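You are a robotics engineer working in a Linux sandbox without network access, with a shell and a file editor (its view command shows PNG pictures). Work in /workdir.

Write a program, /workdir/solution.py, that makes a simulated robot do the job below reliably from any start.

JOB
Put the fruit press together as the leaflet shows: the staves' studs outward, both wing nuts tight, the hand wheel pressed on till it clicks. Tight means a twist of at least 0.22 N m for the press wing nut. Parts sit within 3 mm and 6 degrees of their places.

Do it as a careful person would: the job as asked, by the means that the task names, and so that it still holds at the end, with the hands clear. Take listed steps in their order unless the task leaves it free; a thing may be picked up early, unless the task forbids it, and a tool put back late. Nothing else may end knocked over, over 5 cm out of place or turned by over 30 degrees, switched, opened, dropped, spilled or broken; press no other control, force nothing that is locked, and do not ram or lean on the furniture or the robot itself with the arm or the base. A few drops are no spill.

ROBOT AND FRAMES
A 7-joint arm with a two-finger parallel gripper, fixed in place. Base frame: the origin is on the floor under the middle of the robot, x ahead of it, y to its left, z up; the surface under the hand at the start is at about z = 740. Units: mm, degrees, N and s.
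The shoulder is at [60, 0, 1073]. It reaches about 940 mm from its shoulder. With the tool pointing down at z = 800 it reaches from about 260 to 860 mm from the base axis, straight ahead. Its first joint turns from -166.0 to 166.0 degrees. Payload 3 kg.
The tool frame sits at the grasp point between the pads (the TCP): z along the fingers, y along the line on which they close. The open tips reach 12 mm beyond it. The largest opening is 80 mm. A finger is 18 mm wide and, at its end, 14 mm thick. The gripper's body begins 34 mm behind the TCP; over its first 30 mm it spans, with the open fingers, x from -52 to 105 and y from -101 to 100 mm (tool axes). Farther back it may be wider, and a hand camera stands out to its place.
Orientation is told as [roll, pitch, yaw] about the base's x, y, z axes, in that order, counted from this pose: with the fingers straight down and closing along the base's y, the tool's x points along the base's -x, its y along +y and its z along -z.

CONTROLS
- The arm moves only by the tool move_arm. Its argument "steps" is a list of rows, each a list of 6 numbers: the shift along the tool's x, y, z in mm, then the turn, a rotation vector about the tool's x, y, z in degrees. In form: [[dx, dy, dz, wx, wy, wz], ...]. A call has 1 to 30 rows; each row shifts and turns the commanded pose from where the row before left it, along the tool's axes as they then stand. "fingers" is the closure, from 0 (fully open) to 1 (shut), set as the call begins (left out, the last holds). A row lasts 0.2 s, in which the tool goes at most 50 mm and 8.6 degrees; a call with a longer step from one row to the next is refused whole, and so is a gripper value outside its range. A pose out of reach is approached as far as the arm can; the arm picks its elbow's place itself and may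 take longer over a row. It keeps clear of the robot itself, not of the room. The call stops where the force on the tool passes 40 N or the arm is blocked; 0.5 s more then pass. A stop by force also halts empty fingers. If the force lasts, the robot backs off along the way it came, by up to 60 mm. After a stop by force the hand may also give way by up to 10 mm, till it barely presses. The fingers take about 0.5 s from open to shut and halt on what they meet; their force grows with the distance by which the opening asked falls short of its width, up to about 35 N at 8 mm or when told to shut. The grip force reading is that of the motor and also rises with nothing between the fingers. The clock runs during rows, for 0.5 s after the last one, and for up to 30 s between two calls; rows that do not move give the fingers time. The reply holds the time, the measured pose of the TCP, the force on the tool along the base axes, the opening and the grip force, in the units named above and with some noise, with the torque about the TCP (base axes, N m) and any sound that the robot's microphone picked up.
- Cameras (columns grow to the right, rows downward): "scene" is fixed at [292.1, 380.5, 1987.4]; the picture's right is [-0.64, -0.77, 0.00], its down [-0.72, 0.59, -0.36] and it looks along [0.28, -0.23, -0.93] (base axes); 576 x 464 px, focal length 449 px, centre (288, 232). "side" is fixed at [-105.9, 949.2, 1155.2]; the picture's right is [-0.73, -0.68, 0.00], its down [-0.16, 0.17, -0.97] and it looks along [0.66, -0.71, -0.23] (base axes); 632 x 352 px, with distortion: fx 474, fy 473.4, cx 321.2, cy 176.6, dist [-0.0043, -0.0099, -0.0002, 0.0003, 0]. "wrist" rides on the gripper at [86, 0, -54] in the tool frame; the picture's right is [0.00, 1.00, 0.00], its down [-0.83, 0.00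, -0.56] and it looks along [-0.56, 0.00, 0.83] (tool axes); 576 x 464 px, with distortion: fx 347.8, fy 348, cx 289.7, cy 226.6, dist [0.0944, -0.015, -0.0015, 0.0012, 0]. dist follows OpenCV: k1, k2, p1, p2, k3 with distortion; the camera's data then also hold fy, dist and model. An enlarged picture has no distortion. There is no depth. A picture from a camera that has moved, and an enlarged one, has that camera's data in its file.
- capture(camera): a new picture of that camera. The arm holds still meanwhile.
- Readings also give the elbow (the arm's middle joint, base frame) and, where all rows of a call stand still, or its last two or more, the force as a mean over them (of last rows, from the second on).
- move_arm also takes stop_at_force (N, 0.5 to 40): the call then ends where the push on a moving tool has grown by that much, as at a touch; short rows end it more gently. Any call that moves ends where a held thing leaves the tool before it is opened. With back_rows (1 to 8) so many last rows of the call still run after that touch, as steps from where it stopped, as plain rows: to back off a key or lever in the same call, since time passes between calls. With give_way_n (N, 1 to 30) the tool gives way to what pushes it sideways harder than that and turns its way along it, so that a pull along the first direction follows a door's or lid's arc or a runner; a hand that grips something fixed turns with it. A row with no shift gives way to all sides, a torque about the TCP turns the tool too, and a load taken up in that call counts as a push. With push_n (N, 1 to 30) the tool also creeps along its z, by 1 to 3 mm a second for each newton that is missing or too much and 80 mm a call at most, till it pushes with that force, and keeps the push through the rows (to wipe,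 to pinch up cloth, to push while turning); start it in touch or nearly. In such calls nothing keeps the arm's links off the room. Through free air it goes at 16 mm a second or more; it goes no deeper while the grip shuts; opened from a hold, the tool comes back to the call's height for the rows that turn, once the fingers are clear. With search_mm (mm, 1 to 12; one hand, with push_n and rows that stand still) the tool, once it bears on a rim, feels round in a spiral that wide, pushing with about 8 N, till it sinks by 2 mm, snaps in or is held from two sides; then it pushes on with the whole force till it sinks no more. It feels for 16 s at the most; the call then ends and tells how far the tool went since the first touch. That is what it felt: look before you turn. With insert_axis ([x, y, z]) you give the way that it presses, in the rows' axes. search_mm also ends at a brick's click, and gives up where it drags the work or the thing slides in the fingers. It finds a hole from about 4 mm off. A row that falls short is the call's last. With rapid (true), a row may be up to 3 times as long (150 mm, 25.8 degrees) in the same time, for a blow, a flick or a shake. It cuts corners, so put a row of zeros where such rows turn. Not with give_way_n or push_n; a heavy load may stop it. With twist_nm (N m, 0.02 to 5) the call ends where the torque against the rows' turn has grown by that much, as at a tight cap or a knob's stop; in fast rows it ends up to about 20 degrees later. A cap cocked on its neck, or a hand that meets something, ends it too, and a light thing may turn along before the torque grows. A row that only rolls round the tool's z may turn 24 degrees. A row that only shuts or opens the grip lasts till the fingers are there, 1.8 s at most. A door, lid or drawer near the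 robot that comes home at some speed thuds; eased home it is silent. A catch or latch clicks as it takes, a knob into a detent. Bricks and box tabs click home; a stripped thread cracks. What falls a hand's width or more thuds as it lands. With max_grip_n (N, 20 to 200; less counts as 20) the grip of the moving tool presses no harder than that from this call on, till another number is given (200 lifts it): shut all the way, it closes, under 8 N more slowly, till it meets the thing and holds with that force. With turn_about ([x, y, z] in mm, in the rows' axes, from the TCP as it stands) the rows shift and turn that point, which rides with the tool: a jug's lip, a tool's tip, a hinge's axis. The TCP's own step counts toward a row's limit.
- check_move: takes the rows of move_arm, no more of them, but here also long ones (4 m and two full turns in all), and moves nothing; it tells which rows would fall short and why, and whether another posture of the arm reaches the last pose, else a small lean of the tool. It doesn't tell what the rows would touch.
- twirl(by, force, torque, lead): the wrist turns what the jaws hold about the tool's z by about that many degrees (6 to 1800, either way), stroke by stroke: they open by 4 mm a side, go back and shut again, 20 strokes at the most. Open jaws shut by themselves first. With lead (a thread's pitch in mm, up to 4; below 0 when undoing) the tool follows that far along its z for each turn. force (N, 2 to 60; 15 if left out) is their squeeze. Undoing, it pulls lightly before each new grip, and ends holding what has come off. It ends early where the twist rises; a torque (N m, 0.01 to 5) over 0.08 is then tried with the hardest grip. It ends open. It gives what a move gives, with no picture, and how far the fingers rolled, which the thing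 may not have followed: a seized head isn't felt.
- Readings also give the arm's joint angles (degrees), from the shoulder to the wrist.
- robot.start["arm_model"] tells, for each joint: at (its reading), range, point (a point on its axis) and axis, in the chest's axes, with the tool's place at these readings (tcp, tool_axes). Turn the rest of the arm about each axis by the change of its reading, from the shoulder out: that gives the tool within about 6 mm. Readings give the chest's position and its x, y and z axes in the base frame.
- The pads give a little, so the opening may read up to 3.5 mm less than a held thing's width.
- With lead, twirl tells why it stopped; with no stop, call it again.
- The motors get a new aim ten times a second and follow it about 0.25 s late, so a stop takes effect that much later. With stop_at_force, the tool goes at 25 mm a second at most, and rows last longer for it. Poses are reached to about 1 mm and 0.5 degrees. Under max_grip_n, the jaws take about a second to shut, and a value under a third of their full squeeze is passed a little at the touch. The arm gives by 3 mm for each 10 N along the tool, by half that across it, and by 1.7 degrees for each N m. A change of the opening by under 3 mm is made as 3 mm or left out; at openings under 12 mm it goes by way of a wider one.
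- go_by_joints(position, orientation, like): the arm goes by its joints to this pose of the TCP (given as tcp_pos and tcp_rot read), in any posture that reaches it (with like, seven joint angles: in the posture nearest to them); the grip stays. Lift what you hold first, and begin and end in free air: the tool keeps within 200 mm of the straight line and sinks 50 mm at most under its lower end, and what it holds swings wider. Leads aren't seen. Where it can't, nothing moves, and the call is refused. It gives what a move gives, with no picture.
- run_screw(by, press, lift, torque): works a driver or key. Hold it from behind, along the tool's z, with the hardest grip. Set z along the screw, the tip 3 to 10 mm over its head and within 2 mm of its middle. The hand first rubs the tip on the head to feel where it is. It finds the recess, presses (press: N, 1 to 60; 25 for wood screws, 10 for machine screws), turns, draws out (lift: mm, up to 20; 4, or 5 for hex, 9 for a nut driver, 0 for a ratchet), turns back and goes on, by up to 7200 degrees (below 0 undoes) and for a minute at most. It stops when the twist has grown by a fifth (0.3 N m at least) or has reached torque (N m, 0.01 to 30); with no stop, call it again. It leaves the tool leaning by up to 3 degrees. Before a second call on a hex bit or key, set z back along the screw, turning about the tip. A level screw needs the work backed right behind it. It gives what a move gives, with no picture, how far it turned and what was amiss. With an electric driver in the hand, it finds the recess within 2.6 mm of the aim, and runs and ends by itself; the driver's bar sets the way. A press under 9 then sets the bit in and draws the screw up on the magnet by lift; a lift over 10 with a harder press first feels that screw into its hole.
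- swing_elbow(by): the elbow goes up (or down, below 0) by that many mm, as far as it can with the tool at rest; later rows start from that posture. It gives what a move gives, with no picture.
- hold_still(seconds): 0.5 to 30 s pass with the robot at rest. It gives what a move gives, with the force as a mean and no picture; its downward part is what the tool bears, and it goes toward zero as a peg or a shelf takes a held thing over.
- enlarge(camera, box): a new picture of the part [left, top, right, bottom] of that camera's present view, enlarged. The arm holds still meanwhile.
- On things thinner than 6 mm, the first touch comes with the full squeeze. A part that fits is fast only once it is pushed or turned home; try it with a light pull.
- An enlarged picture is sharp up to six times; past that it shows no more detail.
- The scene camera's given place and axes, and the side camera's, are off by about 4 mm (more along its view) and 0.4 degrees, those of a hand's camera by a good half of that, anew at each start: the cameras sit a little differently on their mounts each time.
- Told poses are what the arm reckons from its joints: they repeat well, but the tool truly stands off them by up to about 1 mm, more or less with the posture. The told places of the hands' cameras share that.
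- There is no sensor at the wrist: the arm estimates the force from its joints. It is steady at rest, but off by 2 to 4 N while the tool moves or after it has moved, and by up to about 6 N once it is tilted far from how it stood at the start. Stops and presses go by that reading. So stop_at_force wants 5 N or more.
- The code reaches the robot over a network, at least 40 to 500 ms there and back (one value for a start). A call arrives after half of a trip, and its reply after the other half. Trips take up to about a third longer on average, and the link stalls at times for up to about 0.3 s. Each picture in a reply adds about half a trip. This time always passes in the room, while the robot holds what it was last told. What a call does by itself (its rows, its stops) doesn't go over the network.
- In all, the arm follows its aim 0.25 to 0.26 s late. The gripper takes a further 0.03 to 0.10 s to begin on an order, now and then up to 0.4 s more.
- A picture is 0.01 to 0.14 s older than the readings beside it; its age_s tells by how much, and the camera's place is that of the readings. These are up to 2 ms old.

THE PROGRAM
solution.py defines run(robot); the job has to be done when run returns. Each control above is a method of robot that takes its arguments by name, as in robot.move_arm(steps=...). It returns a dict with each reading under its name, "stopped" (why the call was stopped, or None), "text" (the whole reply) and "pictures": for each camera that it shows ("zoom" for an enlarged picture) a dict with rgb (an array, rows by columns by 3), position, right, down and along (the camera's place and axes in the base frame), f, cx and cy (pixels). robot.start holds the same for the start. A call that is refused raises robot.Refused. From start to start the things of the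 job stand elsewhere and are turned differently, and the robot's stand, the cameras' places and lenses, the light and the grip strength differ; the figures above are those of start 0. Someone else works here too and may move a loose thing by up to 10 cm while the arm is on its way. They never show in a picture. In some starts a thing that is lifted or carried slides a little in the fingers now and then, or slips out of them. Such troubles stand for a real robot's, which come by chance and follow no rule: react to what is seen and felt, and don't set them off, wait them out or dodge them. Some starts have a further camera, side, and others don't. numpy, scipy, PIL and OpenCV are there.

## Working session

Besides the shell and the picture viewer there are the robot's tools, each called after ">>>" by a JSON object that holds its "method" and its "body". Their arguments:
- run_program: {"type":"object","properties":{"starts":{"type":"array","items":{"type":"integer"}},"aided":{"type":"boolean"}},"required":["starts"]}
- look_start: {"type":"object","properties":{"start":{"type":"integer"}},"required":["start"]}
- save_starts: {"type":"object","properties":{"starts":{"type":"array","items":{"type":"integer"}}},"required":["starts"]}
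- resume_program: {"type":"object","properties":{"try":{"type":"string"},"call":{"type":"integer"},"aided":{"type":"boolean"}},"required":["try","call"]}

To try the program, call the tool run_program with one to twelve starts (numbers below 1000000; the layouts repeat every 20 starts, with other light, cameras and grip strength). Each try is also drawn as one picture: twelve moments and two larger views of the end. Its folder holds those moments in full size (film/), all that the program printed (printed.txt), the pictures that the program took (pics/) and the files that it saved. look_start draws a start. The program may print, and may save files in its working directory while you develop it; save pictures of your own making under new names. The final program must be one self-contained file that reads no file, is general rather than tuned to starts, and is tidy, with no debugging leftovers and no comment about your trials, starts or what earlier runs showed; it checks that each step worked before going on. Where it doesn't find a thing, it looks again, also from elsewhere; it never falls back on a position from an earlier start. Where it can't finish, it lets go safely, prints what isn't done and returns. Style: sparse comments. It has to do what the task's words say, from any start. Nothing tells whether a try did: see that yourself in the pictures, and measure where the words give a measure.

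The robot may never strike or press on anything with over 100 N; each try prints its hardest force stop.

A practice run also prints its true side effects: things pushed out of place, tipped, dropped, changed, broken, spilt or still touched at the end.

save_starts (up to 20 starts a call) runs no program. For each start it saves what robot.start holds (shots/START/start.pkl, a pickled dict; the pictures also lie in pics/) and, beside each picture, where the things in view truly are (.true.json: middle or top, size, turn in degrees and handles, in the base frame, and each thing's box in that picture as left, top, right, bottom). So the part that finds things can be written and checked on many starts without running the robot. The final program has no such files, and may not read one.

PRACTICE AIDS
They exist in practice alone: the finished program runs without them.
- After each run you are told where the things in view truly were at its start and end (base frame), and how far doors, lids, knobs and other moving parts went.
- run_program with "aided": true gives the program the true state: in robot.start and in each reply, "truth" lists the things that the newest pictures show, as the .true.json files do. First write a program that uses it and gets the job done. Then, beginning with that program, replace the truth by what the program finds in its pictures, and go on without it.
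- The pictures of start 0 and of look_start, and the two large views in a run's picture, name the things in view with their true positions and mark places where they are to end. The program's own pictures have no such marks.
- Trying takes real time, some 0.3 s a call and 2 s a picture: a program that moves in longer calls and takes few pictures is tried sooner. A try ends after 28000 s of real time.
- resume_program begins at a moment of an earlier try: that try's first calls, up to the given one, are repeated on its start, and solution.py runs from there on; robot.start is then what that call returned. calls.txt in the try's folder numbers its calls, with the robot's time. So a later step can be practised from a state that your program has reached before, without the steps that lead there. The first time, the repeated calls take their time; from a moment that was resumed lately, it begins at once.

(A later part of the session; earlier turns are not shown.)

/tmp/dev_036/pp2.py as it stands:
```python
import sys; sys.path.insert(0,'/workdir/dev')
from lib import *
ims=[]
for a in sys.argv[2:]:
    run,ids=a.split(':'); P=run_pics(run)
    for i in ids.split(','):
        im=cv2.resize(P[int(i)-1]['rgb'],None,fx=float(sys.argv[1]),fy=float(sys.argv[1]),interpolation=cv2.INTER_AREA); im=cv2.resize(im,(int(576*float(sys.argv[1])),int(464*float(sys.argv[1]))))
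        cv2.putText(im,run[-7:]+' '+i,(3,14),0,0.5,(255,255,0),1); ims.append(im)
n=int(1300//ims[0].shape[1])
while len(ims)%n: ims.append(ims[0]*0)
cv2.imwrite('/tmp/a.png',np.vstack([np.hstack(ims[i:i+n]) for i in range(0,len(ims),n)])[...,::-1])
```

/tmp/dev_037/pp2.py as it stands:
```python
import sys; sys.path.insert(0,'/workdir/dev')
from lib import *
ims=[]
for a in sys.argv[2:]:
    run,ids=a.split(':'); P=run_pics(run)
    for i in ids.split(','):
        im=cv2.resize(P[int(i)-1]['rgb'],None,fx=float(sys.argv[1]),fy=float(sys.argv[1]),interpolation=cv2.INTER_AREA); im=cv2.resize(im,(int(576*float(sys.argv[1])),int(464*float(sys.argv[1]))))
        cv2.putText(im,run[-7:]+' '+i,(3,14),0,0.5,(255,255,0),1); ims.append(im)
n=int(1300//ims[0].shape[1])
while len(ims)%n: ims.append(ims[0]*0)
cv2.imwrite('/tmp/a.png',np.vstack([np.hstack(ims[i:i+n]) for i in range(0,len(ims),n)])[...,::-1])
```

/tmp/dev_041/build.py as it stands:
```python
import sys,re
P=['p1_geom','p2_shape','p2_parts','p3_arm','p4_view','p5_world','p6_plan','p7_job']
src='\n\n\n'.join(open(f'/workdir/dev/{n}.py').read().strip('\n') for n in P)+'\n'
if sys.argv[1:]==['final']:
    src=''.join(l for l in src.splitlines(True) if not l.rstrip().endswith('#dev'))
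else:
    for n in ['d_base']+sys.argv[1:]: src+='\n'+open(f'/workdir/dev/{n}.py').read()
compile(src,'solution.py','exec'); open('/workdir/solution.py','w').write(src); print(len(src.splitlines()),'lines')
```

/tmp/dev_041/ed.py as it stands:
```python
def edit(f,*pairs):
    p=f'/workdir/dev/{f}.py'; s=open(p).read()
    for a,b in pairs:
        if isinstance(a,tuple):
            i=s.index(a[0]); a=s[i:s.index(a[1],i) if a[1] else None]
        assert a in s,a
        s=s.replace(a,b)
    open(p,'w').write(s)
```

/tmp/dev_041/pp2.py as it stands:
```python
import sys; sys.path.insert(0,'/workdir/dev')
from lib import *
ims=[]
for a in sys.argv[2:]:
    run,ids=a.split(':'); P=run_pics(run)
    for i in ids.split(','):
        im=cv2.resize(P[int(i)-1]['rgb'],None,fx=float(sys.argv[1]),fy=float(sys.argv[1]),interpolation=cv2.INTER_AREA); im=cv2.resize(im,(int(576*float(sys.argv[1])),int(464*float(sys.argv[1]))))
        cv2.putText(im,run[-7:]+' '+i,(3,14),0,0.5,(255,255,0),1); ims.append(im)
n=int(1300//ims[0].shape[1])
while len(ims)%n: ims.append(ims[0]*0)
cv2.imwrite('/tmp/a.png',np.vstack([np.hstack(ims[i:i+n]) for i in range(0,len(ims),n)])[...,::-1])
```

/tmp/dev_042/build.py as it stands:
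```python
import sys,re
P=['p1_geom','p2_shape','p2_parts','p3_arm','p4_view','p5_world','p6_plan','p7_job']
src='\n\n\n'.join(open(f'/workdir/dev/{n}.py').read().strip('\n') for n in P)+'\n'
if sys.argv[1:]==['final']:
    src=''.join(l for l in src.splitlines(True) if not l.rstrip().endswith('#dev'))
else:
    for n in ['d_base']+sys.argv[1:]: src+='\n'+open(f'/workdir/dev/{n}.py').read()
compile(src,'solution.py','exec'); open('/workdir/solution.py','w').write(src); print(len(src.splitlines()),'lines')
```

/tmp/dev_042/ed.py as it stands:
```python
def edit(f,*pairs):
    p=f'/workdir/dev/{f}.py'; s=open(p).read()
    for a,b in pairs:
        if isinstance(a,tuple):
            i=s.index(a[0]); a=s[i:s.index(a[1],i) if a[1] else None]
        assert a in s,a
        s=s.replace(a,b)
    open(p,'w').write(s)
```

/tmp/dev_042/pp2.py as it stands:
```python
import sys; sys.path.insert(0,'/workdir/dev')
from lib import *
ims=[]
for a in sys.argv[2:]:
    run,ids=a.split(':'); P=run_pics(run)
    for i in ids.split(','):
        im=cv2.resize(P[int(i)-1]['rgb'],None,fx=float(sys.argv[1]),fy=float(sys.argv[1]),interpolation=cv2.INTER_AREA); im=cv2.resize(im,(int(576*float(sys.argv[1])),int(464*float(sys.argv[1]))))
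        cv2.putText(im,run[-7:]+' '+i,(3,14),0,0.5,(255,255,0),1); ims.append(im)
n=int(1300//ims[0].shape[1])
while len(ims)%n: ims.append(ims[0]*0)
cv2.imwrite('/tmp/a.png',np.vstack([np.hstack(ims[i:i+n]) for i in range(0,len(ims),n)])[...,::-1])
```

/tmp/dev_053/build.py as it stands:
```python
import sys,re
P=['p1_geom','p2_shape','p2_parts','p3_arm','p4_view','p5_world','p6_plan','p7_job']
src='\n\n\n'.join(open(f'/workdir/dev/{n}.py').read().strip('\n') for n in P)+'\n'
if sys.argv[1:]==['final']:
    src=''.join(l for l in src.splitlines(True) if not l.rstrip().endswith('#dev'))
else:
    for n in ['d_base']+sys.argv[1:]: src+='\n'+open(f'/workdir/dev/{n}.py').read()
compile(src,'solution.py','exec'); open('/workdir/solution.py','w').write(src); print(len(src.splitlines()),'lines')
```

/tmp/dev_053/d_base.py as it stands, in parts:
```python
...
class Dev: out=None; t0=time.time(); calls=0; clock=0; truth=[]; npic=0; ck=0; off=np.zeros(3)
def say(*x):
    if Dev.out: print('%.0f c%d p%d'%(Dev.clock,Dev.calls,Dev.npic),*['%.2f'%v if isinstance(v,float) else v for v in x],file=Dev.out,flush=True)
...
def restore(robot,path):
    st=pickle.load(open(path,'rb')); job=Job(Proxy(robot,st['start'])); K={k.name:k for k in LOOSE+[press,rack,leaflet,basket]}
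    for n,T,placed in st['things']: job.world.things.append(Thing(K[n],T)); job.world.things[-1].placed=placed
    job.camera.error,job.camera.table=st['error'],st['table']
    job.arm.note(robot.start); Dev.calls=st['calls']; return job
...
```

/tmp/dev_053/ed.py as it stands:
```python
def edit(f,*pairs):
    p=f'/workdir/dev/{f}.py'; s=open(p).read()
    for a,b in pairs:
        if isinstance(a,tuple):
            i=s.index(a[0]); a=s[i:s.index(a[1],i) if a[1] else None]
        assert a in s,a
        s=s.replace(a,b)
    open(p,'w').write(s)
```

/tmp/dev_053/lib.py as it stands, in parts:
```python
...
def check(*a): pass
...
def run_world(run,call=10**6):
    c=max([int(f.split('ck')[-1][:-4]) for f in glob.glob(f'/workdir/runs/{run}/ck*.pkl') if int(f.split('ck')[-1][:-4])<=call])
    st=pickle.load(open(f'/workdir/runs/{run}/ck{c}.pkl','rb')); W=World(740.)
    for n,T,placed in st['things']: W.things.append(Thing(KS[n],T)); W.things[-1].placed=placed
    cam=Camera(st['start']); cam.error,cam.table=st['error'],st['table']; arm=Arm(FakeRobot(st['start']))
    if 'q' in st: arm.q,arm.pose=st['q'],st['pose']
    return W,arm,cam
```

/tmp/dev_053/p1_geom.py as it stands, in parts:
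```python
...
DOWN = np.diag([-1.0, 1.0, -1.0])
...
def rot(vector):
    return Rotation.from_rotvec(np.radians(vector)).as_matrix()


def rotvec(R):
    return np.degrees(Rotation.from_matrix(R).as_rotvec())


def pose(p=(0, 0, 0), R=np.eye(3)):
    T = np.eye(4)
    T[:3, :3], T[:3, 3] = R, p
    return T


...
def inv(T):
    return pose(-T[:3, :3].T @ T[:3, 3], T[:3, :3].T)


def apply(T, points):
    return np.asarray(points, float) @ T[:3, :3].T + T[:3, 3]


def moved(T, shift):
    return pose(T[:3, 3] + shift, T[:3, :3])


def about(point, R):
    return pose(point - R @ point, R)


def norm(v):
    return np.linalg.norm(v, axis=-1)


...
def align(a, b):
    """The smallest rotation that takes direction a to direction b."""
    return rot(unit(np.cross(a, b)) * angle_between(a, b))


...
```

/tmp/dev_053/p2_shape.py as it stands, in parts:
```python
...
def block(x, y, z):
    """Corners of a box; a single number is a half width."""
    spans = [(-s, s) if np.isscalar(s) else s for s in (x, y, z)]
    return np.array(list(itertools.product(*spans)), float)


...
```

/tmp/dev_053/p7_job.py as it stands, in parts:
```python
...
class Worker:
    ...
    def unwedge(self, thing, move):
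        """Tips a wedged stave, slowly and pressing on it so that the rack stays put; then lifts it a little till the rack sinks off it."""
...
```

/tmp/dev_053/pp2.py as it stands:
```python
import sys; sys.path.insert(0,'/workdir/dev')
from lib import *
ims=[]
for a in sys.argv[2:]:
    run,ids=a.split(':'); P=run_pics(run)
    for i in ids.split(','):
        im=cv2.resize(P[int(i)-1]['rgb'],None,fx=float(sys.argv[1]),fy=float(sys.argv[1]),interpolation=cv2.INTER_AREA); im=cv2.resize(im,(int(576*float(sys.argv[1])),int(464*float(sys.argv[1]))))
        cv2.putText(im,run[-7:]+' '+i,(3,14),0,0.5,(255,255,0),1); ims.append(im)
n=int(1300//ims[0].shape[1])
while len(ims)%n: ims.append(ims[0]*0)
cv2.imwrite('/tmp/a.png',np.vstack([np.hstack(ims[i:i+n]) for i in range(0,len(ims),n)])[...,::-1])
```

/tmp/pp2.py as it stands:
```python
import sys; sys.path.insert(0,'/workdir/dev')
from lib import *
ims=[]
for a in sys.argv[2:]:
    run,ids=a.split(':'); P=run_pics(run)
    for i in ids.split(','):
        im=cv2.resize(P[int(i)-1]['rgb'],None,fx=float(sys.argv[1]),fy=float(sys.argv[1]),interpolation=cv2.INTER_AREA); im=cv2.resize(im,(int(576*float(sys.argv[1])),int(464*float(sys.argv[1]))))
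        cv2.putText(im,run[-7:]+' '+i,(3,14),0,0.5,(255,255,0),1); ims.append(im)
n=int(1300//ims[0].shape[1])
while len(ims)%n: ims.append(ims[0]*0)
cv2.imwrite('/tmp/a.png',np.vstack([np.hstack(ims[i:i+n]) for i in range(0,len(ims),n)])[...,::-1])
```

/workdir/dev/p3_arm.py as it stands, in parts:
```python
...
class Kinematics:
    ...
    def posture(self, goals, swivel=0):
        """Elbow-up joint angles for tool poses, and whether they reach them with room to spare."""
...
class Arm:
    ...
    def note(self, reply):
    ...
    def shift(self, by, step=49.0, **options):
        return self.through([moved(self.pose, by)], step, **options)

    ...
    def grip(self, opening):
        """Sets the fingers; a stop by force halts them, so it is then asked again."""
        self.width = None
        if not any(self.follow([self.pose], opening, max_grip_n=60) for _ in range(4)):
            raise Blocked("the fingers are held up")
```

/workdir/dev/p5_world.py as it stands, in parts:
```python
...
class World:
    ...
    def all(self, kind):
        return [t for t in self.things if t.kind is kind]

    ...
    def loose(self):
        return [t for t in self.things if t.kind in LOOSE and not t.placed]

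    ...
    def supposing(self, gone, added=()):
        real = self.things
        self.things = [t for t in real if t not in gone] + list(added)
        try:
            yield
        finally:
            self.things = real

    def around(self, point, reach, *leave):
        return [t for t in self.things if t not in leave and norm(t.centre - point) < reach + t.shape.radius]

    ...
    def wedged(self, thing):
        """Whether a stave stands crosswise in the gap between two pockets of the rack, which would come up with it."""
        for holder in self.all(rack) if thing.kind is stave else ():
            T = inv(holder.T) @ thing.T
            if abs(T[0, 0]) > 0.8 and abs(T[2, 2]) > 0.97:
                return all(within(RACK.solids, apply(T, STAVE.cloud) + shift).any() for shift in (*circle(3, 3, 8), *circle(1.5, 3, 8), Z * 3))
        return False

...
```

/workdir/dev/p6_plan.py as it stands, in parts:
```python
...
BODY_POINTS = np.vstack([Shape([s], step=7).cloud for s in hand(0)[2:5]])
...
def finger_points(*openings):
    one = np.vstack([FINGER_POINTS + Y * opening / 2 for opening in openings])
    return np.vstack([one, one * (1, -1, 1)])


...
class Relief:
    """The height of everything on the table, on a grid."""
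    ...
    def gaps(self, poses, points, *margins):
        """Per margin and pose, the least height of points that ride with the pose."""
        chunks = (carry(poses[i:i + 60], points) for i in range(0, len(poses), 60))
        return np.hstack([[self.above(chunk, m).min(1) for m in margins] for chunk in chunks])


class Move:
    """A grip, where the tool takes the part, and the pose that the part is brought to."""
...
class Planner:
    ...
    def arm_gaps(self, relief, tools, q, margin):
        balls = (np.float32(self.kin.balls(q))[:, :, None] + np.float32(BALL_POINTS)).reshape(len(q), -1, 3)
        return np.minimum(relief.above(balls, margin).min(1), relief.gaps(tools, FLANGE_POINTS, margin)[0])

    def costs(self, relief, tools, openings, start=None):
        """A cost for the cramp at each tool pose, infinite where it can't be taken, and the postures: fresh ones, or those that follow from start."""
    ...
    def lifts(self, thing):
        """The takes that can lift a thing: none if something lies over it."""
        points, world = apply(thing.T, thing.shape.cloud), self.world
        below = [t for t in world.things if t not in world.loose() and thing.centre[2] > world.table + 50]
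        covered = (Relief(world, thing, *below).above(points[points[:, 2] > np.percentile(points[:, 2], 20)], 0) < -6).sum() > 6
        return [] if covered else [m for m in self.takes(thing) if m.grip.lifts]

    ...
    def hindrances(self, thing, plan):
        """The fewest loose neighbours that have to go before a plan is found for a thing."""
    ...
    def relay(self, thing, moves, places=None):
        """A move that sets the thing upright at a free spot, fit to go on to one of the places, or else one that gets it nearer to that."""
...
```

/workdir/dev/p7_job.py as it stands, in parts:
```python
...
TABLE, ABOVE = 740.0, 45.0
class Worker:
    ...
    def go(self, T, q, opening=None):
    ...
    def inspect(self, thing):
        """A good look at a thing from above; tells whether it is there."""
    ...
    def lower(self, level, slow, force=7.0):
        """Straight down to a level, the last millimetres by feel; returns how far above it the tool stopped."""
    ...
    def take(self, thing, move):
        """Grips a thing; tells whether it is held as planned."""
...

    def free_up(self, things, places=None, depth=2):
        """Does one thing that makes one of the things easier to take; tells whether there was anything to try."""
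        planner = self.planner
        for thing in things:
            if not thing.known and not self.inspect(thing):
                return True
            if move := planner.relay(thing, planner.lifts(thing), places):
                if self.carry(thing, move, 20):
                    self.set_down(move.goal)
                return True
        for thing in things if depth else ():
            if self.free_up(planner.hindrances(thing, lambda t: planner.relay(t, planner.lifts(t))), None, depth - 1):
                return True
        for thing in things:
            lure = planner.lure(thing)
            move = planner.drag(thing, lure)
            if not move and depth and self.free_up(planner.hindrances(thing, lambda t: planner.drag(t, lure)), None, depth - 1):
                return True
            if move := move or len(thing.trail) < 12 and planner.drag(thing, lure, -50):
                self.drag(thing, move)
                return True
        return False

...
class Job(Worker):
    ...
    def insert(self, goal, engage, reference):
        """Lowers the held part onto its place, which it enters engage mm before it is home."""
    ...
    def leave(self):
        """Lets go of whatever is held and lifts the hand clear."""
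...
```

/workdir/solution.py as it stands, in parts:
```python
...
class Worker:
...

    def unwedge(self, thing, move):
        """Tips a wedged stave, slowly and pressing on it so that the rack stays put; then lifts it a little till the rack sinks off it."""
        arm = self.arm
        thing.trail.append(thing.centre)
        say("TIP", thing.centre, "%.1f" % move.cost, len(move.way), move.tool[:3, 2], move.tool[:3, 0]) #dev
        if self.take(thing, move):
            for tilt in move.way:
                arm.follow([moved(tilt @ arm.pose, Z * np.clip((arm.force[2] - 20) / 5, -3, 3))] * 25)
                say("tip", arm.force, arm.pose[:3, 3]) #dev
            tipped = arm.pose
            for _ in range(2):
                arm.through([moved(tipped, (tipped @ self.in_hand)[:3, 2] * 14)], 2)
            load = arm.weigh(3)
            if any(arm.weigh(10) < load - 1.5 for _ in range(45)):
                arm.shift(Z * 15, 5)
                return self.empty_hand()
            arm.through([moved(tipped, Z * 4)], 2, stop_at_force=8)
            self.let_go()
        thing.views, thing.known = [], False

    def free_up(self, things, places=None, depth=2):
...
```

```bash
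cd /workdir; cat > /tmp/e.py <<'E'
import sys; sys.path.insert(0,'/workdir/dev')
from ed import edit
edit('p2_parts',("_pocket = around(","AISLE, POCKET_TOP = -95.0, 28.3  # between the rack's two rows of pockets\n_pocket = around("),
 ("around(block((6, 11.6), 25.3, (7, 28.3)), 2) + around(block(11.6, (19.6, 25.3), (7, 28.3)), 2)","around(block((6, 11.6), 25.3, (7, POCKET_TOP)), 2) + around(block(11.6, (19.6, 25.3), (7, POCKET_TOP)), 2)"),
 ("[p + (x, 56.9 * k, 0) for p in _pocket for x in (-125, -65) for k","[p + (AISLE + x, 56.9 * k, 0) for p in _pocket for x in (-30, 30) for k"))
edit('p6_plan',("    def bring(self, thing",'''    def squeeze(self, thing):
        """A move in which the jaws press a wedged stave out into the rack's aisle, with one finger behind the other row of pockets."""
        holder = self.world.all(rack)[0].T
        x, y, _ = apply(inv(holder), thing.centre)
        way = np.sign(AISLE - x)
        edge, wall = np.array([x - 18 * way, y, POCKET_TOP + 1.5]), np.array([AISLE + 41.6 * way, y, POCKET_TOP - 6])
        tools = np.array([holder @ pose((edge + wall) / 2, align(X * way, wall - edge) @ rot(Z * side) @ DOWN @ rot(Y * lean)) @ pose((9, 0, -12))
                          for side in (90, -90) for lean in range(45, 70, 5)])
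        cost, q = self.costs(Relief(self.world), tools, [80] * len(tools))
        return Move(None, tools[cost.argmin()], q[cost.argmin()], cost.min()) if np.isfinite(cost.min()) else None

    def bring(self, thing'''))
E
python3 /tmp/e.py; cat > /tmp/t.py <<'E'
exec(open('/workdir/dev/lib.py').read())
W,arm,cam=run_world('042_start34',184); P=Planner(W,arm)
s=min(W.all(stave),key=lambda t:norm(t.centre-(610,439,799)))
H=W.all(rack)[0].T
print(H[:3,3],rotvec(H[:3,:3]),s.centre,rotvec(s.T[:3,:3]),apply(inv(H),s.centre),W.wedged(s))
print([(t.kind.name,t.centre) for t in W.around(s.centre,200)])
print(P.squeeze(s))
for gone in ([t for t in W.around(s.centre,220,s) if t in W.loose()],):
  with W.supposing(gone):
    m=P.squeeze(s); print(m and (m.cost,m.tool,m.q))
print([(t.kind.name,t.centre) for t in P.hindrances(s,P.squeeze)])
E
python3 /tmp/t.py
```

```text
[715.01 384.55 740.52] [ 0.22  0.12 -0.08] [610.65 439.88 799.46] [   0.09    0.88 -179.62] [-104.57   55.41   58.51] True
[('press', array([678.37,  99.76, 844.16])), ('rack', array([641.04, 384.6 , 754.82])), ('sleeve', array([716.01, 435.1 , 810.88])), ('stave', array([432.9 , 308.38, 750.82])), ('stave', array([474.73, 452.22, 751.51])), ('stave', array([610.65, 439.88, 799.46])), ('stave', array([680.45, 278.02, 772.07]))]
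None
None
[]
```

```bash
cd /workdir; cat >> /tmp/t.py <<'E'
x,y,_=apply(inv(H),s.centre); way=1
edge, wall = np.array([x - 18 * way, y, POCKET_TOP + 1.5]), np.array([AISLE + 41.6 * way, y, POCKET_TOP - 6])
with W.supposing([t for t in W.around(s.centre,220,s) if t in W.loose()]):
  R=Relief(W); R2=Relief(W,s)
  for side in (90,-90):
    for lean in range(40,75,5):
      T=H @ pose((edge + wall) / 2, align(X * way, wall - edge) @ rot(Z * side) @ DOWN @ rot(Y * lean)) @ pose((9, 0, -12))
      q,ok=P.kin.posture(T[None])
      print(side,lean,T[:3,2],R.gaps(T[None],finger_points(80),1.5,0).T,R2.gaps(T[None],finger_points(80),1.5).T,R.gaps(T[None],BODY_POINTS,4.5).T,ok,q.round(),P.arm_gaps(R,T[None],q,8))
E
python3 /tmp/t.py | tail -14
```

```text
90 40 [-0.09 -0.64 -0.76] [[-37.63   6.15]] [[6.14]] [[-28.83]] [False] [[ 45.  92.  -0.   9. -24. 111. -49.]] [63.11]
90 45 [-0.08 -0.7  -0.71] [[4.91 6.53]] [[4.91]] [[17.41]] [False] [[ 46.  93.  -0.   7. -27. 114. -49.]] [73.87]
90 50 [-0.07 -0.76 -0.64] [[4.67 6.89]] [[4.67]] [[12.47]] [False] [[ 47.  95.  -1.   6. -30. 118. -50.]] [87.]
90 55 [-0.06 -0.82 -0.57] [[4.41 6.72]] [[4.41]] [[7.4]] [False] [[ 48.  95.  -1.   6. -33. 121. -50.]] [75.08]
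90 60 [-0.06 -0.86 -0.5 ] [[4.14 6.17]] [[4.14]] [[6.97]] [False] [[ 49.  96.  -1.   6. -35. 124. -51.]] [62.8]
90 65 [-0.05 -0.9  -0.42] [[3.85 5.6 ]] [[3.85]] [[0.6]] [False] [[ 50.  97.  -1.   6. -38. 127. -51.]] [50.25]
90 70 [-0.04 -0.94 -0.34] [[3.55 4.99]] [[3.55]] [[-5.25]] [False] [[ 51.  98.  -1.   6. -41. 129. -52.]] [37.52]
-90 40 [-0.08  0.65 -0.76] [[3.55 5.15]] [[3.55]] [[-6.45]] [ True] [[32. 50.  1. 91. 66. 40. 72.]] [66.04]
-90 45 [-0.08  0.71 -0.7 ] [[3.43 4.93]] [[3.43]] [[4.33]] [ True] [[31. 50.  1. 91. 73. 42. 65.]] [2.28]
-90 50 [-0.07  0.77 -0.64] [[3.29 4.68]] [[3.29]] [[-1.7]] [ True] [[30. 51.  1. 92. 80. 45. 59.]] [-25.7]
-90 55 [-0.06  0.82 -0.57] [[3.15 4.42]] [[3.15]] [[-7.76]] [ True] [[29. 51.  1. 92. 85. 48. 54.]] [-51.14]
-90 60 [-0.05  0.87 -0.49] [[3.   4.14]] [[3.]] [[-13.79]] [ True] [[28. 52.  1. 92. 90. 52. 49.]] [-76.14]
-90 65 [-0.05  0.91 -0.42] [[2.85 3.86]] [[2.85]] [[-19.74]] [ True] [[27. 53.  1. 92. 95. 56. 45.]] [-81.44]
-90 70 [-0.04  0.94 -0.34] [[2.68 3.56]] [[2.68]] [[-25.58]] [ True] [[26. 54.  1. 92. 99. 60. 42.]] [-105.71]
```

```bash
cd /workdir; cat > /tmp/t.py <<'E'
exec(open('/workdir/dev/lib.py').read())
W,arm,cam=run_world('042_start34',184); P=Planner(W,arm)
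s=min(W.all(stave),key=lambda t:norm(t.centre-(610,439,799)))
H=W.all(rack)[0].T
x,y,_=apply(inv(H),s.centre); way=1
edge, wall = np.array([x - 18 * way, y, POCKET_TOP + 1.5]), np.array([AISLE + 41.6 * way, y, POCKET_TOP - 6])
with W.supposing([t for t in W.around(s.centre,220,s) if t in W.loose() and t.kind is sleeve]):
  R=Relief(W); R2=Relief(W,s)
  for back in (0,3,6):
    for lean in range(36,50,2):
      T=H @ pose((edge + wall) / 2-Y*back, align(X * way, wall - edge) @ rot(Z * -90) @ DOWN @ rot(Y * lean)) @ pose((9, 0, -12))
      q,ok=P.kin.posture(T[None])
      print(back,lean,R.gaps(T[None],finger_points(80),1.5,0).T,R2.gaps(T[None],finger_points(80),1.5).T,R.gaps(T[None],BODY_POINTS,4.5).T,R2.gaps(T[None],BODY_POINTS,4.5).T,ok,P.arm_gaps(R,T[None],q,8),P.costs(R,T,[80])[0])
E
python3 /tmp/t.py
```

```text
0 36 [[-35.87   5.31]] [[3.64]] [[-28.41]] [[15.01]] [ True] [58.84] [inf]
0 38 [[3.59 5.23]] [[3.59]] [[-24.95]] [[12.66]] [ True] [62.35] [inf]
0 40 [[3.55 5.15]] [[3.55]] [[-6.45]] [[10.31]] [ True] [66.04] [inf]
0 42 [[3.5  5.06]] [[3.5]] [[-5.06]] [[7.92]] [ True] [71.4] [inf]
0 44 [[3.45 4.97]] [[3.45]] [[5.53]] [[5.53]] [ True] [18.7] [7.23]
0 46 [[3.4  4.88]] [[3.4]] [[3.13]] [[3.13]] [ True] [-2.09] [inf]
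0 48 [[3.35 4.78]] [[3.35]] [[0.72]] [[0.72]] [ True] [-17.91] [inf]
3 36 [[2.06 2.06]] [[2.06]] [[-22.99]] [[15.01]] [ True] [62.5] [inf]
3 38 [[2.06 2.06]] [[2.06]] [[-4.51]] [[12.67]] [ True] [66.14] [inf]
3 40 [[2.06 2.06]] [[2.06]] [[10.31]] [[10.31]] [ True] [68.3] [6.61]
3 42 [[2.06 2.06]] [[2.06]] [[7.92]] [[7.92]] [ True] [74.21] [6.7]
3 44 [[2.06 2.06]] [[2.06]] [[5.53]] [[5.53]] [ True] [2.79] [inf]
3 46 [[2.06 2.06]] [[2.06]] [[3.13]] [[3.13]] [ True] [-5.44] [inf]
3 48 [[2.06 2.06]] [[2.06]] [[0.72]] [[0.72]] [ True] [-17.92] [inf]
6 36 [[2.05 2.06]] [[2.05]] [[-4.32]] [[15.01]] [ True] [64.66] [inf]
6 38 [[2.05 2.06]] [[2.05]] [[12.67]] [[12.67]] [ True] [67.36] [4.52]
6 40 [[2.05 2.06]] [[2.05]] [[10.31]] [[10.31]] [ True] [72.07] [6.61]
6 42 [[2.05 2.06]] [[2.05]] [[7.92]] [[7.92]] [ True] [33.12] [6.7]
6 44 [[2.05 2.06]] [[2.05]] [[5.53]] [[5.53]] [ True] [2.23] [inf]
6 46 [[2.05 2.06]] [[2.05]] [[3.13]] [[3.13]] [ True] [-10.36] [inf]
6 48 [[2.05 2.06]] [[2.05]] [[0.72]] [[0.72]] [ True] [-18.23] [inf]
```

```bash
cd /workdir; cat > /tmp/e.py <<'E'
import sys; sys.path.insert(0,'/workdir/dev')
from ed import edit
edit('p6_plan',(("        tools = np.array([holder @ pose((edge","        cost, q = self.costs(Relief(self.world), tools, [80]"),'''        tools = np.array([holder @ pose((edge + wall) / 2 + Y * 3 * side, align(X * way, wall - edge) @ rot(Z * 90 * side) @ DOWN @ rot(Y * lean)) @ pose((9, 0, -12))
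                          for side in (1, -1) for lean in range(39, 60, 2)])
'''))
edit('p7_job',("    def free_up(self, things",'''    def unwedge(self, thing, move):
        """Presses a wedged stave out sideways, for as long as it gives."""
        arm = self.arm
        thing.trail.append(thing.centre)
        say("SQUEEZE", thing.centre, "%.1f" % move.cost, move.tool[:3, 3], move.tool[:3, 2]) #dev
        arm.grip(80)
        self.go(moved(move.tool, Z * ABOVE), move.q)
        if self.lower(move.tool[2, 3] - 2, 40, 5) < 4:
            arm.grip(0)
            for _ in range(20):
                say("squeezed", arm.opening, arm.force, arm.pose[:3, 3], arm.reply["gripper_force"]); peek(arm) #dev
                before = arm.opening
                arm.note(self.robot.hold_still(seconds=10))
                if arm.opening > before - 0.2:
                    break
            arm.grip(80)
        arm.shift(Z * 2 * ABOVE, 10)
        thing.views, thing.known = [], False

    def free_up(self, things'''),
('''            if move := planner.relay(thing, planner.lifts(thing), places):
''','''            if self.world.wedged(thing) and len(thing.trail) < 3:
                if move := planner.squeeze(thing):
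                    self.unwedge(thing, move)
                if move or depth and self.free_up(planner.hindrances(thing, planner.squeeze), None, depth - 1):
                    return True
            if move := planner.relay(thing, planner.lifts(thing), places):
'''))
E
python3 /tmp/e.py; cat > dev/d_w.py <<'E'
def peek(arm):
    Dev.n=getattr(Dev,'n',0)+1
    if Dev.n%2==1:
        arm.robot.capture(camera='wrist'); say('peek',[(t['centre'],t['tilt']) for t in Dev.truth if norm(np.array(t['centre'])-(640,450,800))<110])
def main(robot):
    job=Dev.job=restore(robot,'/workdir/runs/042_start34/ck184.pkl'); job.upset=False
    w,arm=job.world,job.arm
    for k in range(8):
        stuck=min(w.all(stave),key=lambda t:norm(t.centre-(630,439,799)))
        if norm(stuck.centre-(630,439,799))>100: break
        say('round',stuck.centre,stuck.T[:3,2],w.wedged(stuck)); 
        if not job.free_up([stuck]): say('nothing to try'); break
        check(stuck)
        if stuck.trail:
            job.inspect(stuck); check(stuck); say('after',apply(inv(w.all(rack)[0].T),stuck.centre),stuck.T[:3,2],w.wedged(stuck))
            break
    job.leave()
E
python3 dev/build.py d_w
```

```text
2014 lines
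```

>>> {"method": "resume_program", "body": {"try": "042_start34", "call": 184, "aided": true}}

```text
start 34: the program ran to its end; ended at 650 s after 47 calls; force stops 0; side effects: none; picture: runs/054_start34/film.png
truly, at the start (base frame, mm): stave ring middle [376.0, -140.0, 751.0], turned -18.0 degrees; basket stave middle [432.0, 309.0, 746.0], turned 57.0 degrees; basket stave middle [681.0, 278.0, 766.0], turned -21.0 degrees; basket stave middle [473.0, 452.0, 746.0], turned -66.0 degrees; basket stave middle [532.0, -20.0, 746.0], turned 4.0 degrees; basket stave middle [816.0, 437.0, 746.0], turned 31.0 degrees; basket stave middle [610.0, 439.0, 799.0], turned 0.0 degrees; basket stave middle [441.0, 73.0, 746.0], turned -14.0 degrees; basket stave middle [530.0, 110.0, 746.0], turned 151.0 degrees; basket hoop middle [768.0, -144.0, 749.0], turned 149.0 degrees; press yoke middle [896.0, 170.0, 789.0], turned -105.0 degrees; post sleeve middle [715.0, 435.0, 810.0], turned -90.0 degrees; post sleeve middle [715.0, 335.0, 810.0], turned -90.0 degrees; press wing nut middle [620.0, -156.0, 749.0], turned -116.0 degrees; press wing nut middle [467.0, -286.0, 749.0], turned 5.0 degrees; hand wheel middle [702.0, -383.0, 755.0], turned 86.0 degrees
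truly, at the end (base frame, mm): stave ring middle [690.0, 100.0, 791.0], turned 0.0 degrees; basket stave middle [432.0, 309.0, 746.0], turned 57.0 degrees; basket stave middle [680.0, 278.0, 758.0], turned -19.0 degrees; basket stave middle [473.0, 452.0, 746.0], turned -66.0 degrees; basket stave middle [532.0, -20.0, 746.0], turned 4.0 degrees; basket stave middle [366.0, 620.0, 790.0], turned 180.0 degrees; basket stave middle [622.0, 438.0, 800.0], turned 0.0 degrees; basket stave middle [441.0, 73.0, 746.0], turned -14.0 degrees; basket stave middle [530.0, 110.0, 746.0], turned 151.0 degrees; basket hoop middle [768.0, -144.0, 749.0], turned 149.0 degrees; press yoke middle [896.0, 170.0, 789.0], turned -105.0 degrees; post sleeve middle [540.0, -405.0, 802.0], turned -134.0 degrees; post sleeve middle [391.0, -455.0, 802.0], turned -98.0 degrees; press wing nut middle [620.0, -156.0, 749.0], turned -116.0 degrees; press wing nut middle [467.0, -286.0, 749.0], turned 5.0 degrees; hand wheel middle [702.0, -383.0, 755.0], turned 86.0 degrees
```

```bash
cd /workdir; grep -n -E "SQUEEZE|squeezed|peek|after|round|lower|MET|TEXT" runs/054_start34/log.txt | cut -c1-220 | tail -32; tail -8 runs/054_start34/log.txt | cut -c1-200
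```

```text
1:0 c184 p0 round [610.7 439.9 799.5] [-0. -0.  1.] True
12:545 c204 p4 lower 1.88 [-0.1  1.1  2.3] True
14:547 c206 p4 round [609.6 438.9 799.5] [-0. -0.  1.] True
15:547 c206 p4 SQUEEZE [609.6 438.9 799.5] 6.8 [628.3 434.4 781.8] [-0.1  0.7 -0.7]
16:561 c212 p4 lower -0.67 [-1.1  1.3  1.3] False
17:567 c213 p4 squeezed 68.60 [2.9 0.2 4.8] [630.5 433.2 780.6] 35.80
18:567 c214 p5 peek [([615.0, 438.0, 799.0], 4)]
19:578 c215 p5 squeezed 65.90 [3.7 0.8 6.4] [630.7 433.7 781.6] 36.70
20:589 c216 p5 squeezed 63.60 [4.2 0.8 7.7] [630.7 433.4 782.4] 36.10
21:589 c217 p6 peek [([619.0, 438.0, 799.0], 7)]
22:600 c218 p6 squeezed 61.60 [4.7 1.  8.3] [630.9 433.4 782.8] 36.10
23:610 c219 p6 squeezed 59.70 [4.5 0.8 8.9] [631.3 433.4 783.2] 35.90
24:610 c220 p7 peek [([622.0, 438.0, 800.0], 8)]
25:621 c221 p7 squeezed 57.70 [3.6 0.2 9.7] [631.2 433.4 783.7] 35.50
33:647 c230 p10 after [-105.6   54.5   58.6] [-0. -0.  1.] True
640 c226 p8 rack 0.16 0.53 [-3.2 -2.  -0. ] 0.07
640 c226 p8 refit stave 0.12 [-3.5  2.   1. ] 2.32
640 c226 p8 LOST stave [606.4 436.9 799.5]
647 c230 p10 FOUND stave 0.59 False [623.4 442.9 800.8] [ 0.1 -0.   1. ]
647 c230 p10    truth stave err [1.4 4.9 0.8] tilt 8.4/8 yaw -179.3
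647 c230 p10    truth stave err [-15.6  -1.1  -0.5] tilt 0.7/8 yaw 0.4
647 c230 p10 after [-105.6   54.5   58.6] [-0. -0.  1.] True
650 c231 p10 END 312.09 cpu 7.76 MB 151
```

```bash
cd /workdir; python3 dev/pp2.py 0.75 054_start34:5,6,7,8,9,10; tail -12 runs/054_start34/calls.txt | cut -c1-150
```

```text
220 610.4 s capture
221 621.2 s hold_still
222 631.9 s hold_still
223 633.4 s move_arm
224 635.8 s move_arm
225 640.5 s move_arm
226 640.7 s enlarge
227 644.7 s move_arm
228 644.9 s capture
229 647.3 s move_arm
230 647.4 s capture
231 650.4 s move_arm
```

View /tmp/a.png

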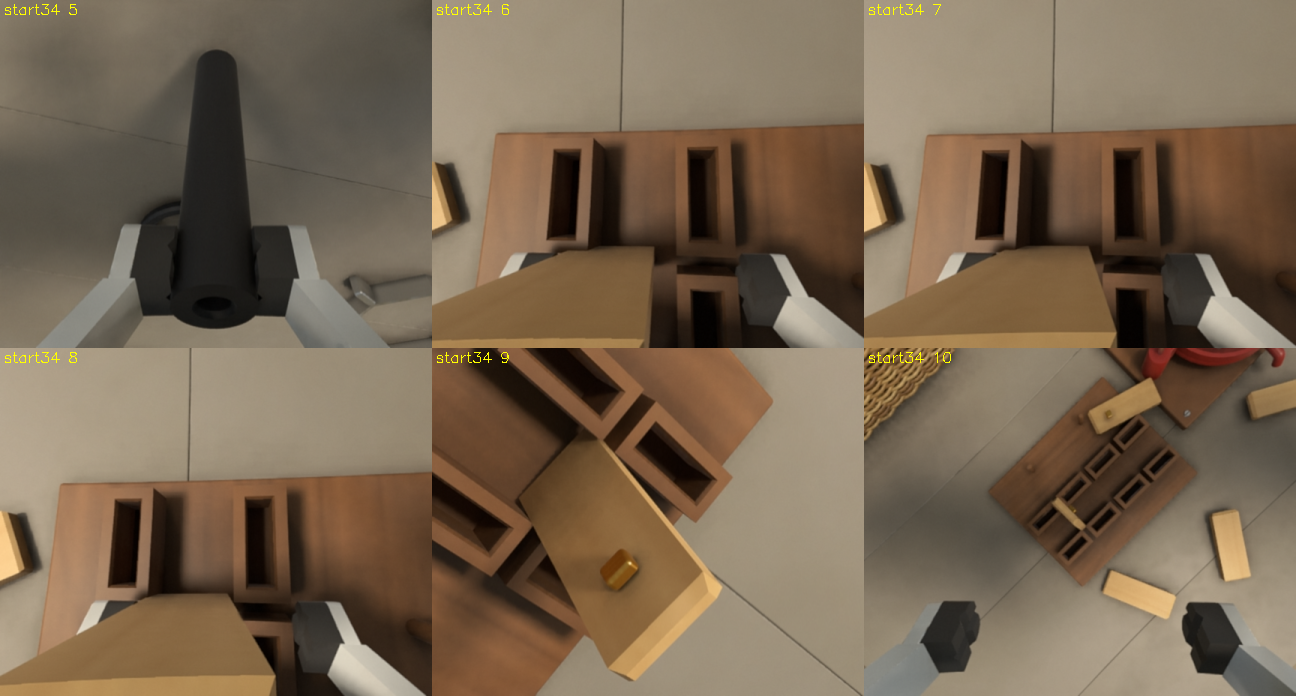

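```bash
cd /workdir; cat > /tmp/e.py <<'E'
import sys; sys.path.insert(0,'/workdir/dev')
from ed import edit
edit('p5_world',("if abs(T[0, 0]) > 0.8 and abs(T[2, 2]) > 0.97:","if abs(T[0, 0]) > 0.8 and abs(T[2, 2]) > 0.97 and abs(min(apply(T, [Z * 10, Z * 90]), key=lambda p: p[2])[0] - AISLE) > 4:"))
E
python3 /tmp/e.py; cp dev/d_w.py dev/d_w0.py; cat > dev/d_w.py <<'E'
def peek(arm):
    arm.robot.capture(camera='wrist'); say('peek',arm.force,[(t['centre'],t['tilt']) for t in Dev.truth if norm(np.array(t['centre'])-(640,450,800))<210])
def main(robot):
    job=Dev.job=restore(robot,'/workdir/runs/042_start34/ck184.pkl'); job.upset=False
    w,arm=job.world,job.arm
    min(w.all(sleeve),key=lambda t:norm(t.centre-(715,435,799))).T=pose((391,-455,740))
    w.all(rack)[0].T=moved(w.all(rack)[0].T,np.array((-3.2,-2,0)))
    stuck=min(w.all(stave),key=lambda t:norm(t.centre-(630,439,799)))
    stuck.T=moved(about(stuck.centre,rot(Y*8))@stuck.T,X*12)
    job.inspect(stuck); check(stuck); say('after',apply(inv(w.all(rack)[0].T),[stuck.centre,stuck.T[:3,3]]),stuck.T[:3,2],w.wedged(stuck))
    move=job.planner.relay(stuck,job.planner.lifts(stuck)); say('move',move.grip.width,move.grip.G[:3,3],move.tool[:3,2])
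    if job.take(stuck,move):
        peek(arm)
        for k in range(3):
            arm.shift(Z*5,5); peek(arm)
    
E
python3 dev/build.py d_w
```

```text
2013 lines
```

>>> {"method": "resume_program", "body": {"try": "054_start34", "call": 230, "aided": true}}

```text
start 34: the program ran to its end; ended at 664 s after 15 calls; force stops 0; side effects: press stave is still touched; picture: runs/055_start34/film.png
truly, at the start (base frame, mm): stave ring middle [376.0, -140.0, 751.0], turned -18.0 degrees; basket stave middle [432.0, 309.0, 746.0], turned 57.0 degrees; basket stave middle [681.0, 278.0, 766.0], turned -21.0 degrees; basket stave middle [473.0, 452.0, 746.0], turned -66.0 degrees; basket stave middle [532.0, -20.0, 746.0], turned 4.0 degrees; basket stave middle [816.0, 437.0, 746.0], turned 31.0 degrees; basket stave middle [610.0, 439.0, 799.0], turned 0.0 degrees; basket stave middle [441.0, 73.0, 746.0], turned -14.0 degrees; basket stave middle [530.0, 110.0, 746.0], turned 151.0 degrees; basket hoop middle [768.0, -144.0, 749.0], turned 149.0 degrees; press yoke middle [896.0, 170.0, 789.0], turned -105.0 degrees; post sleeve middle [715.0, 435.0, 810.0], turned -90.0 degrees; post sleeve middle [715.0, 335.0, 810.0], turned -90.0 degrees; press wing nut middle [620.0, -156.0, 749.0], turned -116.0 degrees; press wing nut middle [467.0, -286.0, 749.0], turned 5.0 degrees; hand wheel middle [702.0, -383.0, 755.0], turned 86.0 degrees
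truly, at the end (base frame, mm): stave ring middle [690.0, 100.0, 791.0], turned 0.0 degrees; basket stave middle [432.0, 309.0, 746.0], turned 57.0 degrees; basket stave middle [682.0, 278.0, 761.0], turned -17.0 degrees; basket stave middle [473.0, 452.0, 746.0], turned -66.0 degrees; basket stave middle [532.0, -20.0, 746.0], turned 4.0 degrees; basket stave middle [366.0, 620.0, 790.0], turned 180.0 degrees; basket stave middle [623.0, 437.0, 815.0], turned 0.0 degrees; basket stave middle [441.0, 73.0, 746.0], turned -14.0 degrees; basket stave middle [530.0, 110.0, 746.0], turned 151.0 degrees; basket hoop middle [768.0, -144.0, 749.0], turned 149.0 degrees; press yoke middle [896.0, 170.0, 789.0], turned -105.0 degrees; post sleeve middle [540.0, -405.0, 802.0], turned -134.0 degrees; post sleeve middle [391.0, -455.0, 802.0], turned -98.0 degrees; press wing nut middle [620.0, -156.0, 749.0], turned -116.0 degrees; press wing nut middle [467.0, -286.0, 749.0], turned 5.0 degrees; hand wheel middle [702.0, -383.0, 755.0], turned 86.0 degrees
```

```bash
cd /workdir; cut -c1-260 runs/055_start34/log.txt | tail -22; ls runs/055_start34/pics/*.png | wc -l; python3 dev/pp2.py 0.75 055_start34:-3,-2,-1,0
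```

```text
651 c186 p1 refit stave 0.70 [ 0.5 -1.   1.3] 0.76
651 c186 p1 orient [87.1 58.9 17.9 70.9] 0.5
651 c186 p1    truth stave err [ 1.  -0.1  2. ] tilt 8.1/8 yaw -1.6
651 c186 p1 after [[-89.   55.5  61.1]
 [-95.7  58.7  11.6]] [ 0.1 -0.   1. ] False
651 c186 p1 move 9 [11.8  0.  90.2] [ 0.4  0.  -0.9]
655 c189 p2 refit stave 0.71 [ 0.6  0.7 -0.4] 2.18
655 c189 p2 orient [110.9  59.5  24.7  36.1] 1.0
655 c189 p2    truth stave err [1.2 0.7 0.4] tilt 8.1/8 yaw 0.5
659 c191 p2 down [-0.3 -0.3  0.2] [-0.2 -0.2  1.4] False
660 c192 p2 gripped 8.60 9 36.00 [-0.7  0.1  1.4]
660 c193 p3 peek [-0.7  0.1  1.4] [([680.0, 277.0, 758.0], 94), ([473.0, 452.0, 746.0], 86), ([622.0, 438.0, 800.0], 8)]
661 c195 p4 peek [ 0.7  0.2 -3.4] [([680.0, 278.0, 759.0], 93), ([473.0, 452.0, 746.0], 86), ([622.0, 438.0, 804.0], 8)]
662 c197 p5 peek [-0.4  0.  -3.8] [([680.0, 279.0, 760.0], 91), ([473.0, 452.0, 746.0], 86), ([623.0, 438.0, 809.0], 8)]
664 c199 p6 peek [-0.2  2.2 -2.8] [([682.0, 278.0, 761.0], 90), ([473.0, 452.0, 746.0], 86), ([623.0, 437.0, 815.0], 8)]
664 c199 p6 END 51.79 cpu 3.81 MB 148
7
```

View /tmp/a.png

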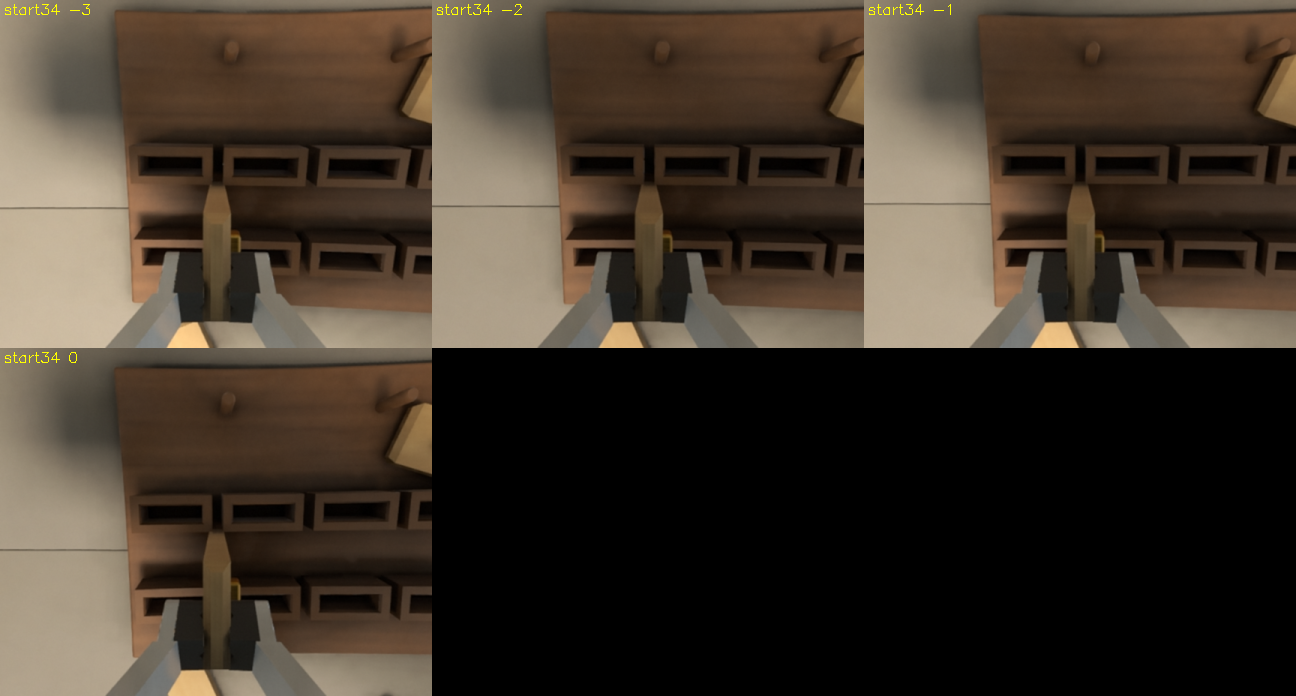

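```bash
cd /workdir; cat > /tmp/e.py <<'E'
import sys; sys.path.insert(0,'/workdir/dev')
from ed import edit
edit('p6_plan',("y, POCKET_TOP - 6])","y, POCKET_TOP - 3])"))
edit('p7_job',('''        if self.lower(move.tool[2, 3] - 2, 40, 5) < 4:
            arm.grip(0)
''','''        if self.lower(move.tool[2, 3] - 8, 40, 6) < 10:
            arm.grip(0)
            arm.shift(Z * -3)
'''))
E
python3 /tmp/e.py; cp dev/d_w.py dev/d_w1.py; cp dev/d_w0.py dev/d_w.py; python3 - <<'E'
p='/workdir/dev/d_w.py'; s=open(p).read()
s=s.replace("job.inspect(stuck); check(stuck); say","stuck.T=moved(stuck.T,X*9); job.inspect(stuck); check(stuck); say")
open(p,'w').write(s)
E
python3 dev/build.py d_w
```

```text
2015 lines
```

>>> {"method": "resume_program", "body": {"try": "042_start34", "call": 184, "aided": true}}

```text
start 34: the program ran to its end; ended at 645 s after 44 calls; force stops 0; side effects: none; picture: runs/056_start34/film.png
truly, at the start (base frame, mm): stave ring middle [376.0, -140.0, 751.0], turned -18.0 degrees; basket stave middle [432.0, 309.0, 746.0], turned 57.0 degrees; basket stave middle [681.0, 278.0, 766.0], turned -21.0 degrees; basket stave middle [473.0, 452.0, 746.0], turned -66.0 degrees; basket stave middle [532.0, -20.0, 746.0], turned 4.0 degrees; basket stave middle [816.0, 437.0, 746.0], turned 31.0 degrees; basket stave middle [610.0, 439.0, 799.0], turned 0.0 degrees; basket stave middle [441.0, 73.0, 746.0], turned -14.0 degrees; basket stave middle [530.0, 110.0, 746.0], turned 151.0 degrees; basket hoop middle [768.0, -144.0, 749.0], turned 149.0 degrees; press yoke middle [896.0, 170.0, 789.0], turned -105.0 degrees; post sleeve middle [715.0, 435.0, 810.0], turned -90.0 degrees; post sleeve middle [715.0, 335.0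, 810.0], turned -90.0 degrees; press wing nut middle [620.0, -156.0, 749.0], turned -116.0 degrees; press wing nut middle [467.0, -286.0, 749.0], turned 5.0 degrees; hand wheel middle [702.0, -383.0, 755.0], turned 86.0 degrees
truly, at the end (base frame, mm): stave ring middle [690.0, 100.0, 791.0], turned 0.0 degrees; basket stave middle [432.0, 309.0, 746.0], turned 57.0 degrees; basket stave middle [680.0, 277.0, 758.0], turned -19.0 degrees; basket stave middle [473.0, 452.0, 746.0], turned -66.0 degrees; basket stave middle [532.0, -20.0, 746.0], turned 4.0 degrees; basket stave middle [366.0, 620.0, 790.0], turned 180.0 degrees; basket stave middle [617.0, 436.0, 798.0], turned 0.0 degrees; basket stave middle [441.0, 73.0, 746.0], turned -14.0 degrees; basket stave middle [530.0, 110.0, 746.0], turned 151.0 degrees; basket hoop middle [768.0, -144.0, 749.0], turned 149.0 degrees; press yoke middle [896.0, 170.0, 789.0], turned -105.0 degrees; post sleeve middle [541.0, -405.0, 802.0], turned -135.0 degrees; post sleeve middle [391.0, -455.0, 802.0], turned -98.0 degrees; press wing nut middle [620.0, -156.0, 749.0], turned -116.0 degrees; press wing nut middle [467.0, -286.0, 749.0], turned 5.0 degrees; hand wheel middle [702.0, -383.0, 755.0], turned 86.0 degrees
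```

```bash
cd /workdir; sed -n '/SQUEEZE/,$p' runs/056_start34/log.txt | cut -c1-220 | tail -42; python3 dev/pp2.py 0.75 056_start34:6,-2,-1,0
```

```text
548 c206 p4 SQUEEZE [609.6 439.  799.6] 4.8 [627.6 435.  783.4] [-0.   0.7 -0.8]
562 c212 p4 lower 3.02 [-0.2  3.   1.5] True
569 c214 p4 squeezed 67.90 [-1.5  0.2 10. ] [628.2 436.7 779.6] 35.80
569 c215 p5 peek [([614.0, 437.0, 799.0], 4)]
580 c216 p5 squeezed 65.50 [ 1.6  0.9 10.1] [629.3 436.6 780. ] 36.00
590 c217 p5 squeezed 63.60 [2.8 1.5 9.5] [630.1 436.6 779.8] 36.20
590 c218 p6 peek [([618.0, 437.0, 799.0], 5)]
601 c219 p6 squeezed 61.60 [ 2.8  1.  10. ] [630.4 436.5 779.9] 35.90
612 c220 p6 squeezed 59.70 [ 3.   0.7 10.1] [630.5 436.3 779.9] 35.90
612 c221 p7 peek [([620.0, 437.0, 799.0], 5)]
623 c222 p7 squeezed 58.50 [2.2 0.7 9.7] [629.9 436.3 779.5] 35.50
638 c225 p7    truth stave err [-10.4   2.    0.6] tilt 0.7/5 yaw 0.2
643 c227 p8 rack 0.04 0.62 [-3.4 -3.2 -0. ] 0.08
643 c227 p8 refit stave 0.67 [ 1.7  0.6 -0.9] 0.34
643 c227 p8 orient [85.9 41.9  1.2 68.5] 0.5
643 c227 p8    truth stave err [-0.2  0.4 -0. ] tilt 0.3/0 yaw -0.0
643 c227 p8 after [-94.9  55.1  57. ] [-0.  0.  1.] False
644 c228 p8 END 342.77 cpu 5.30 MB 150
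```

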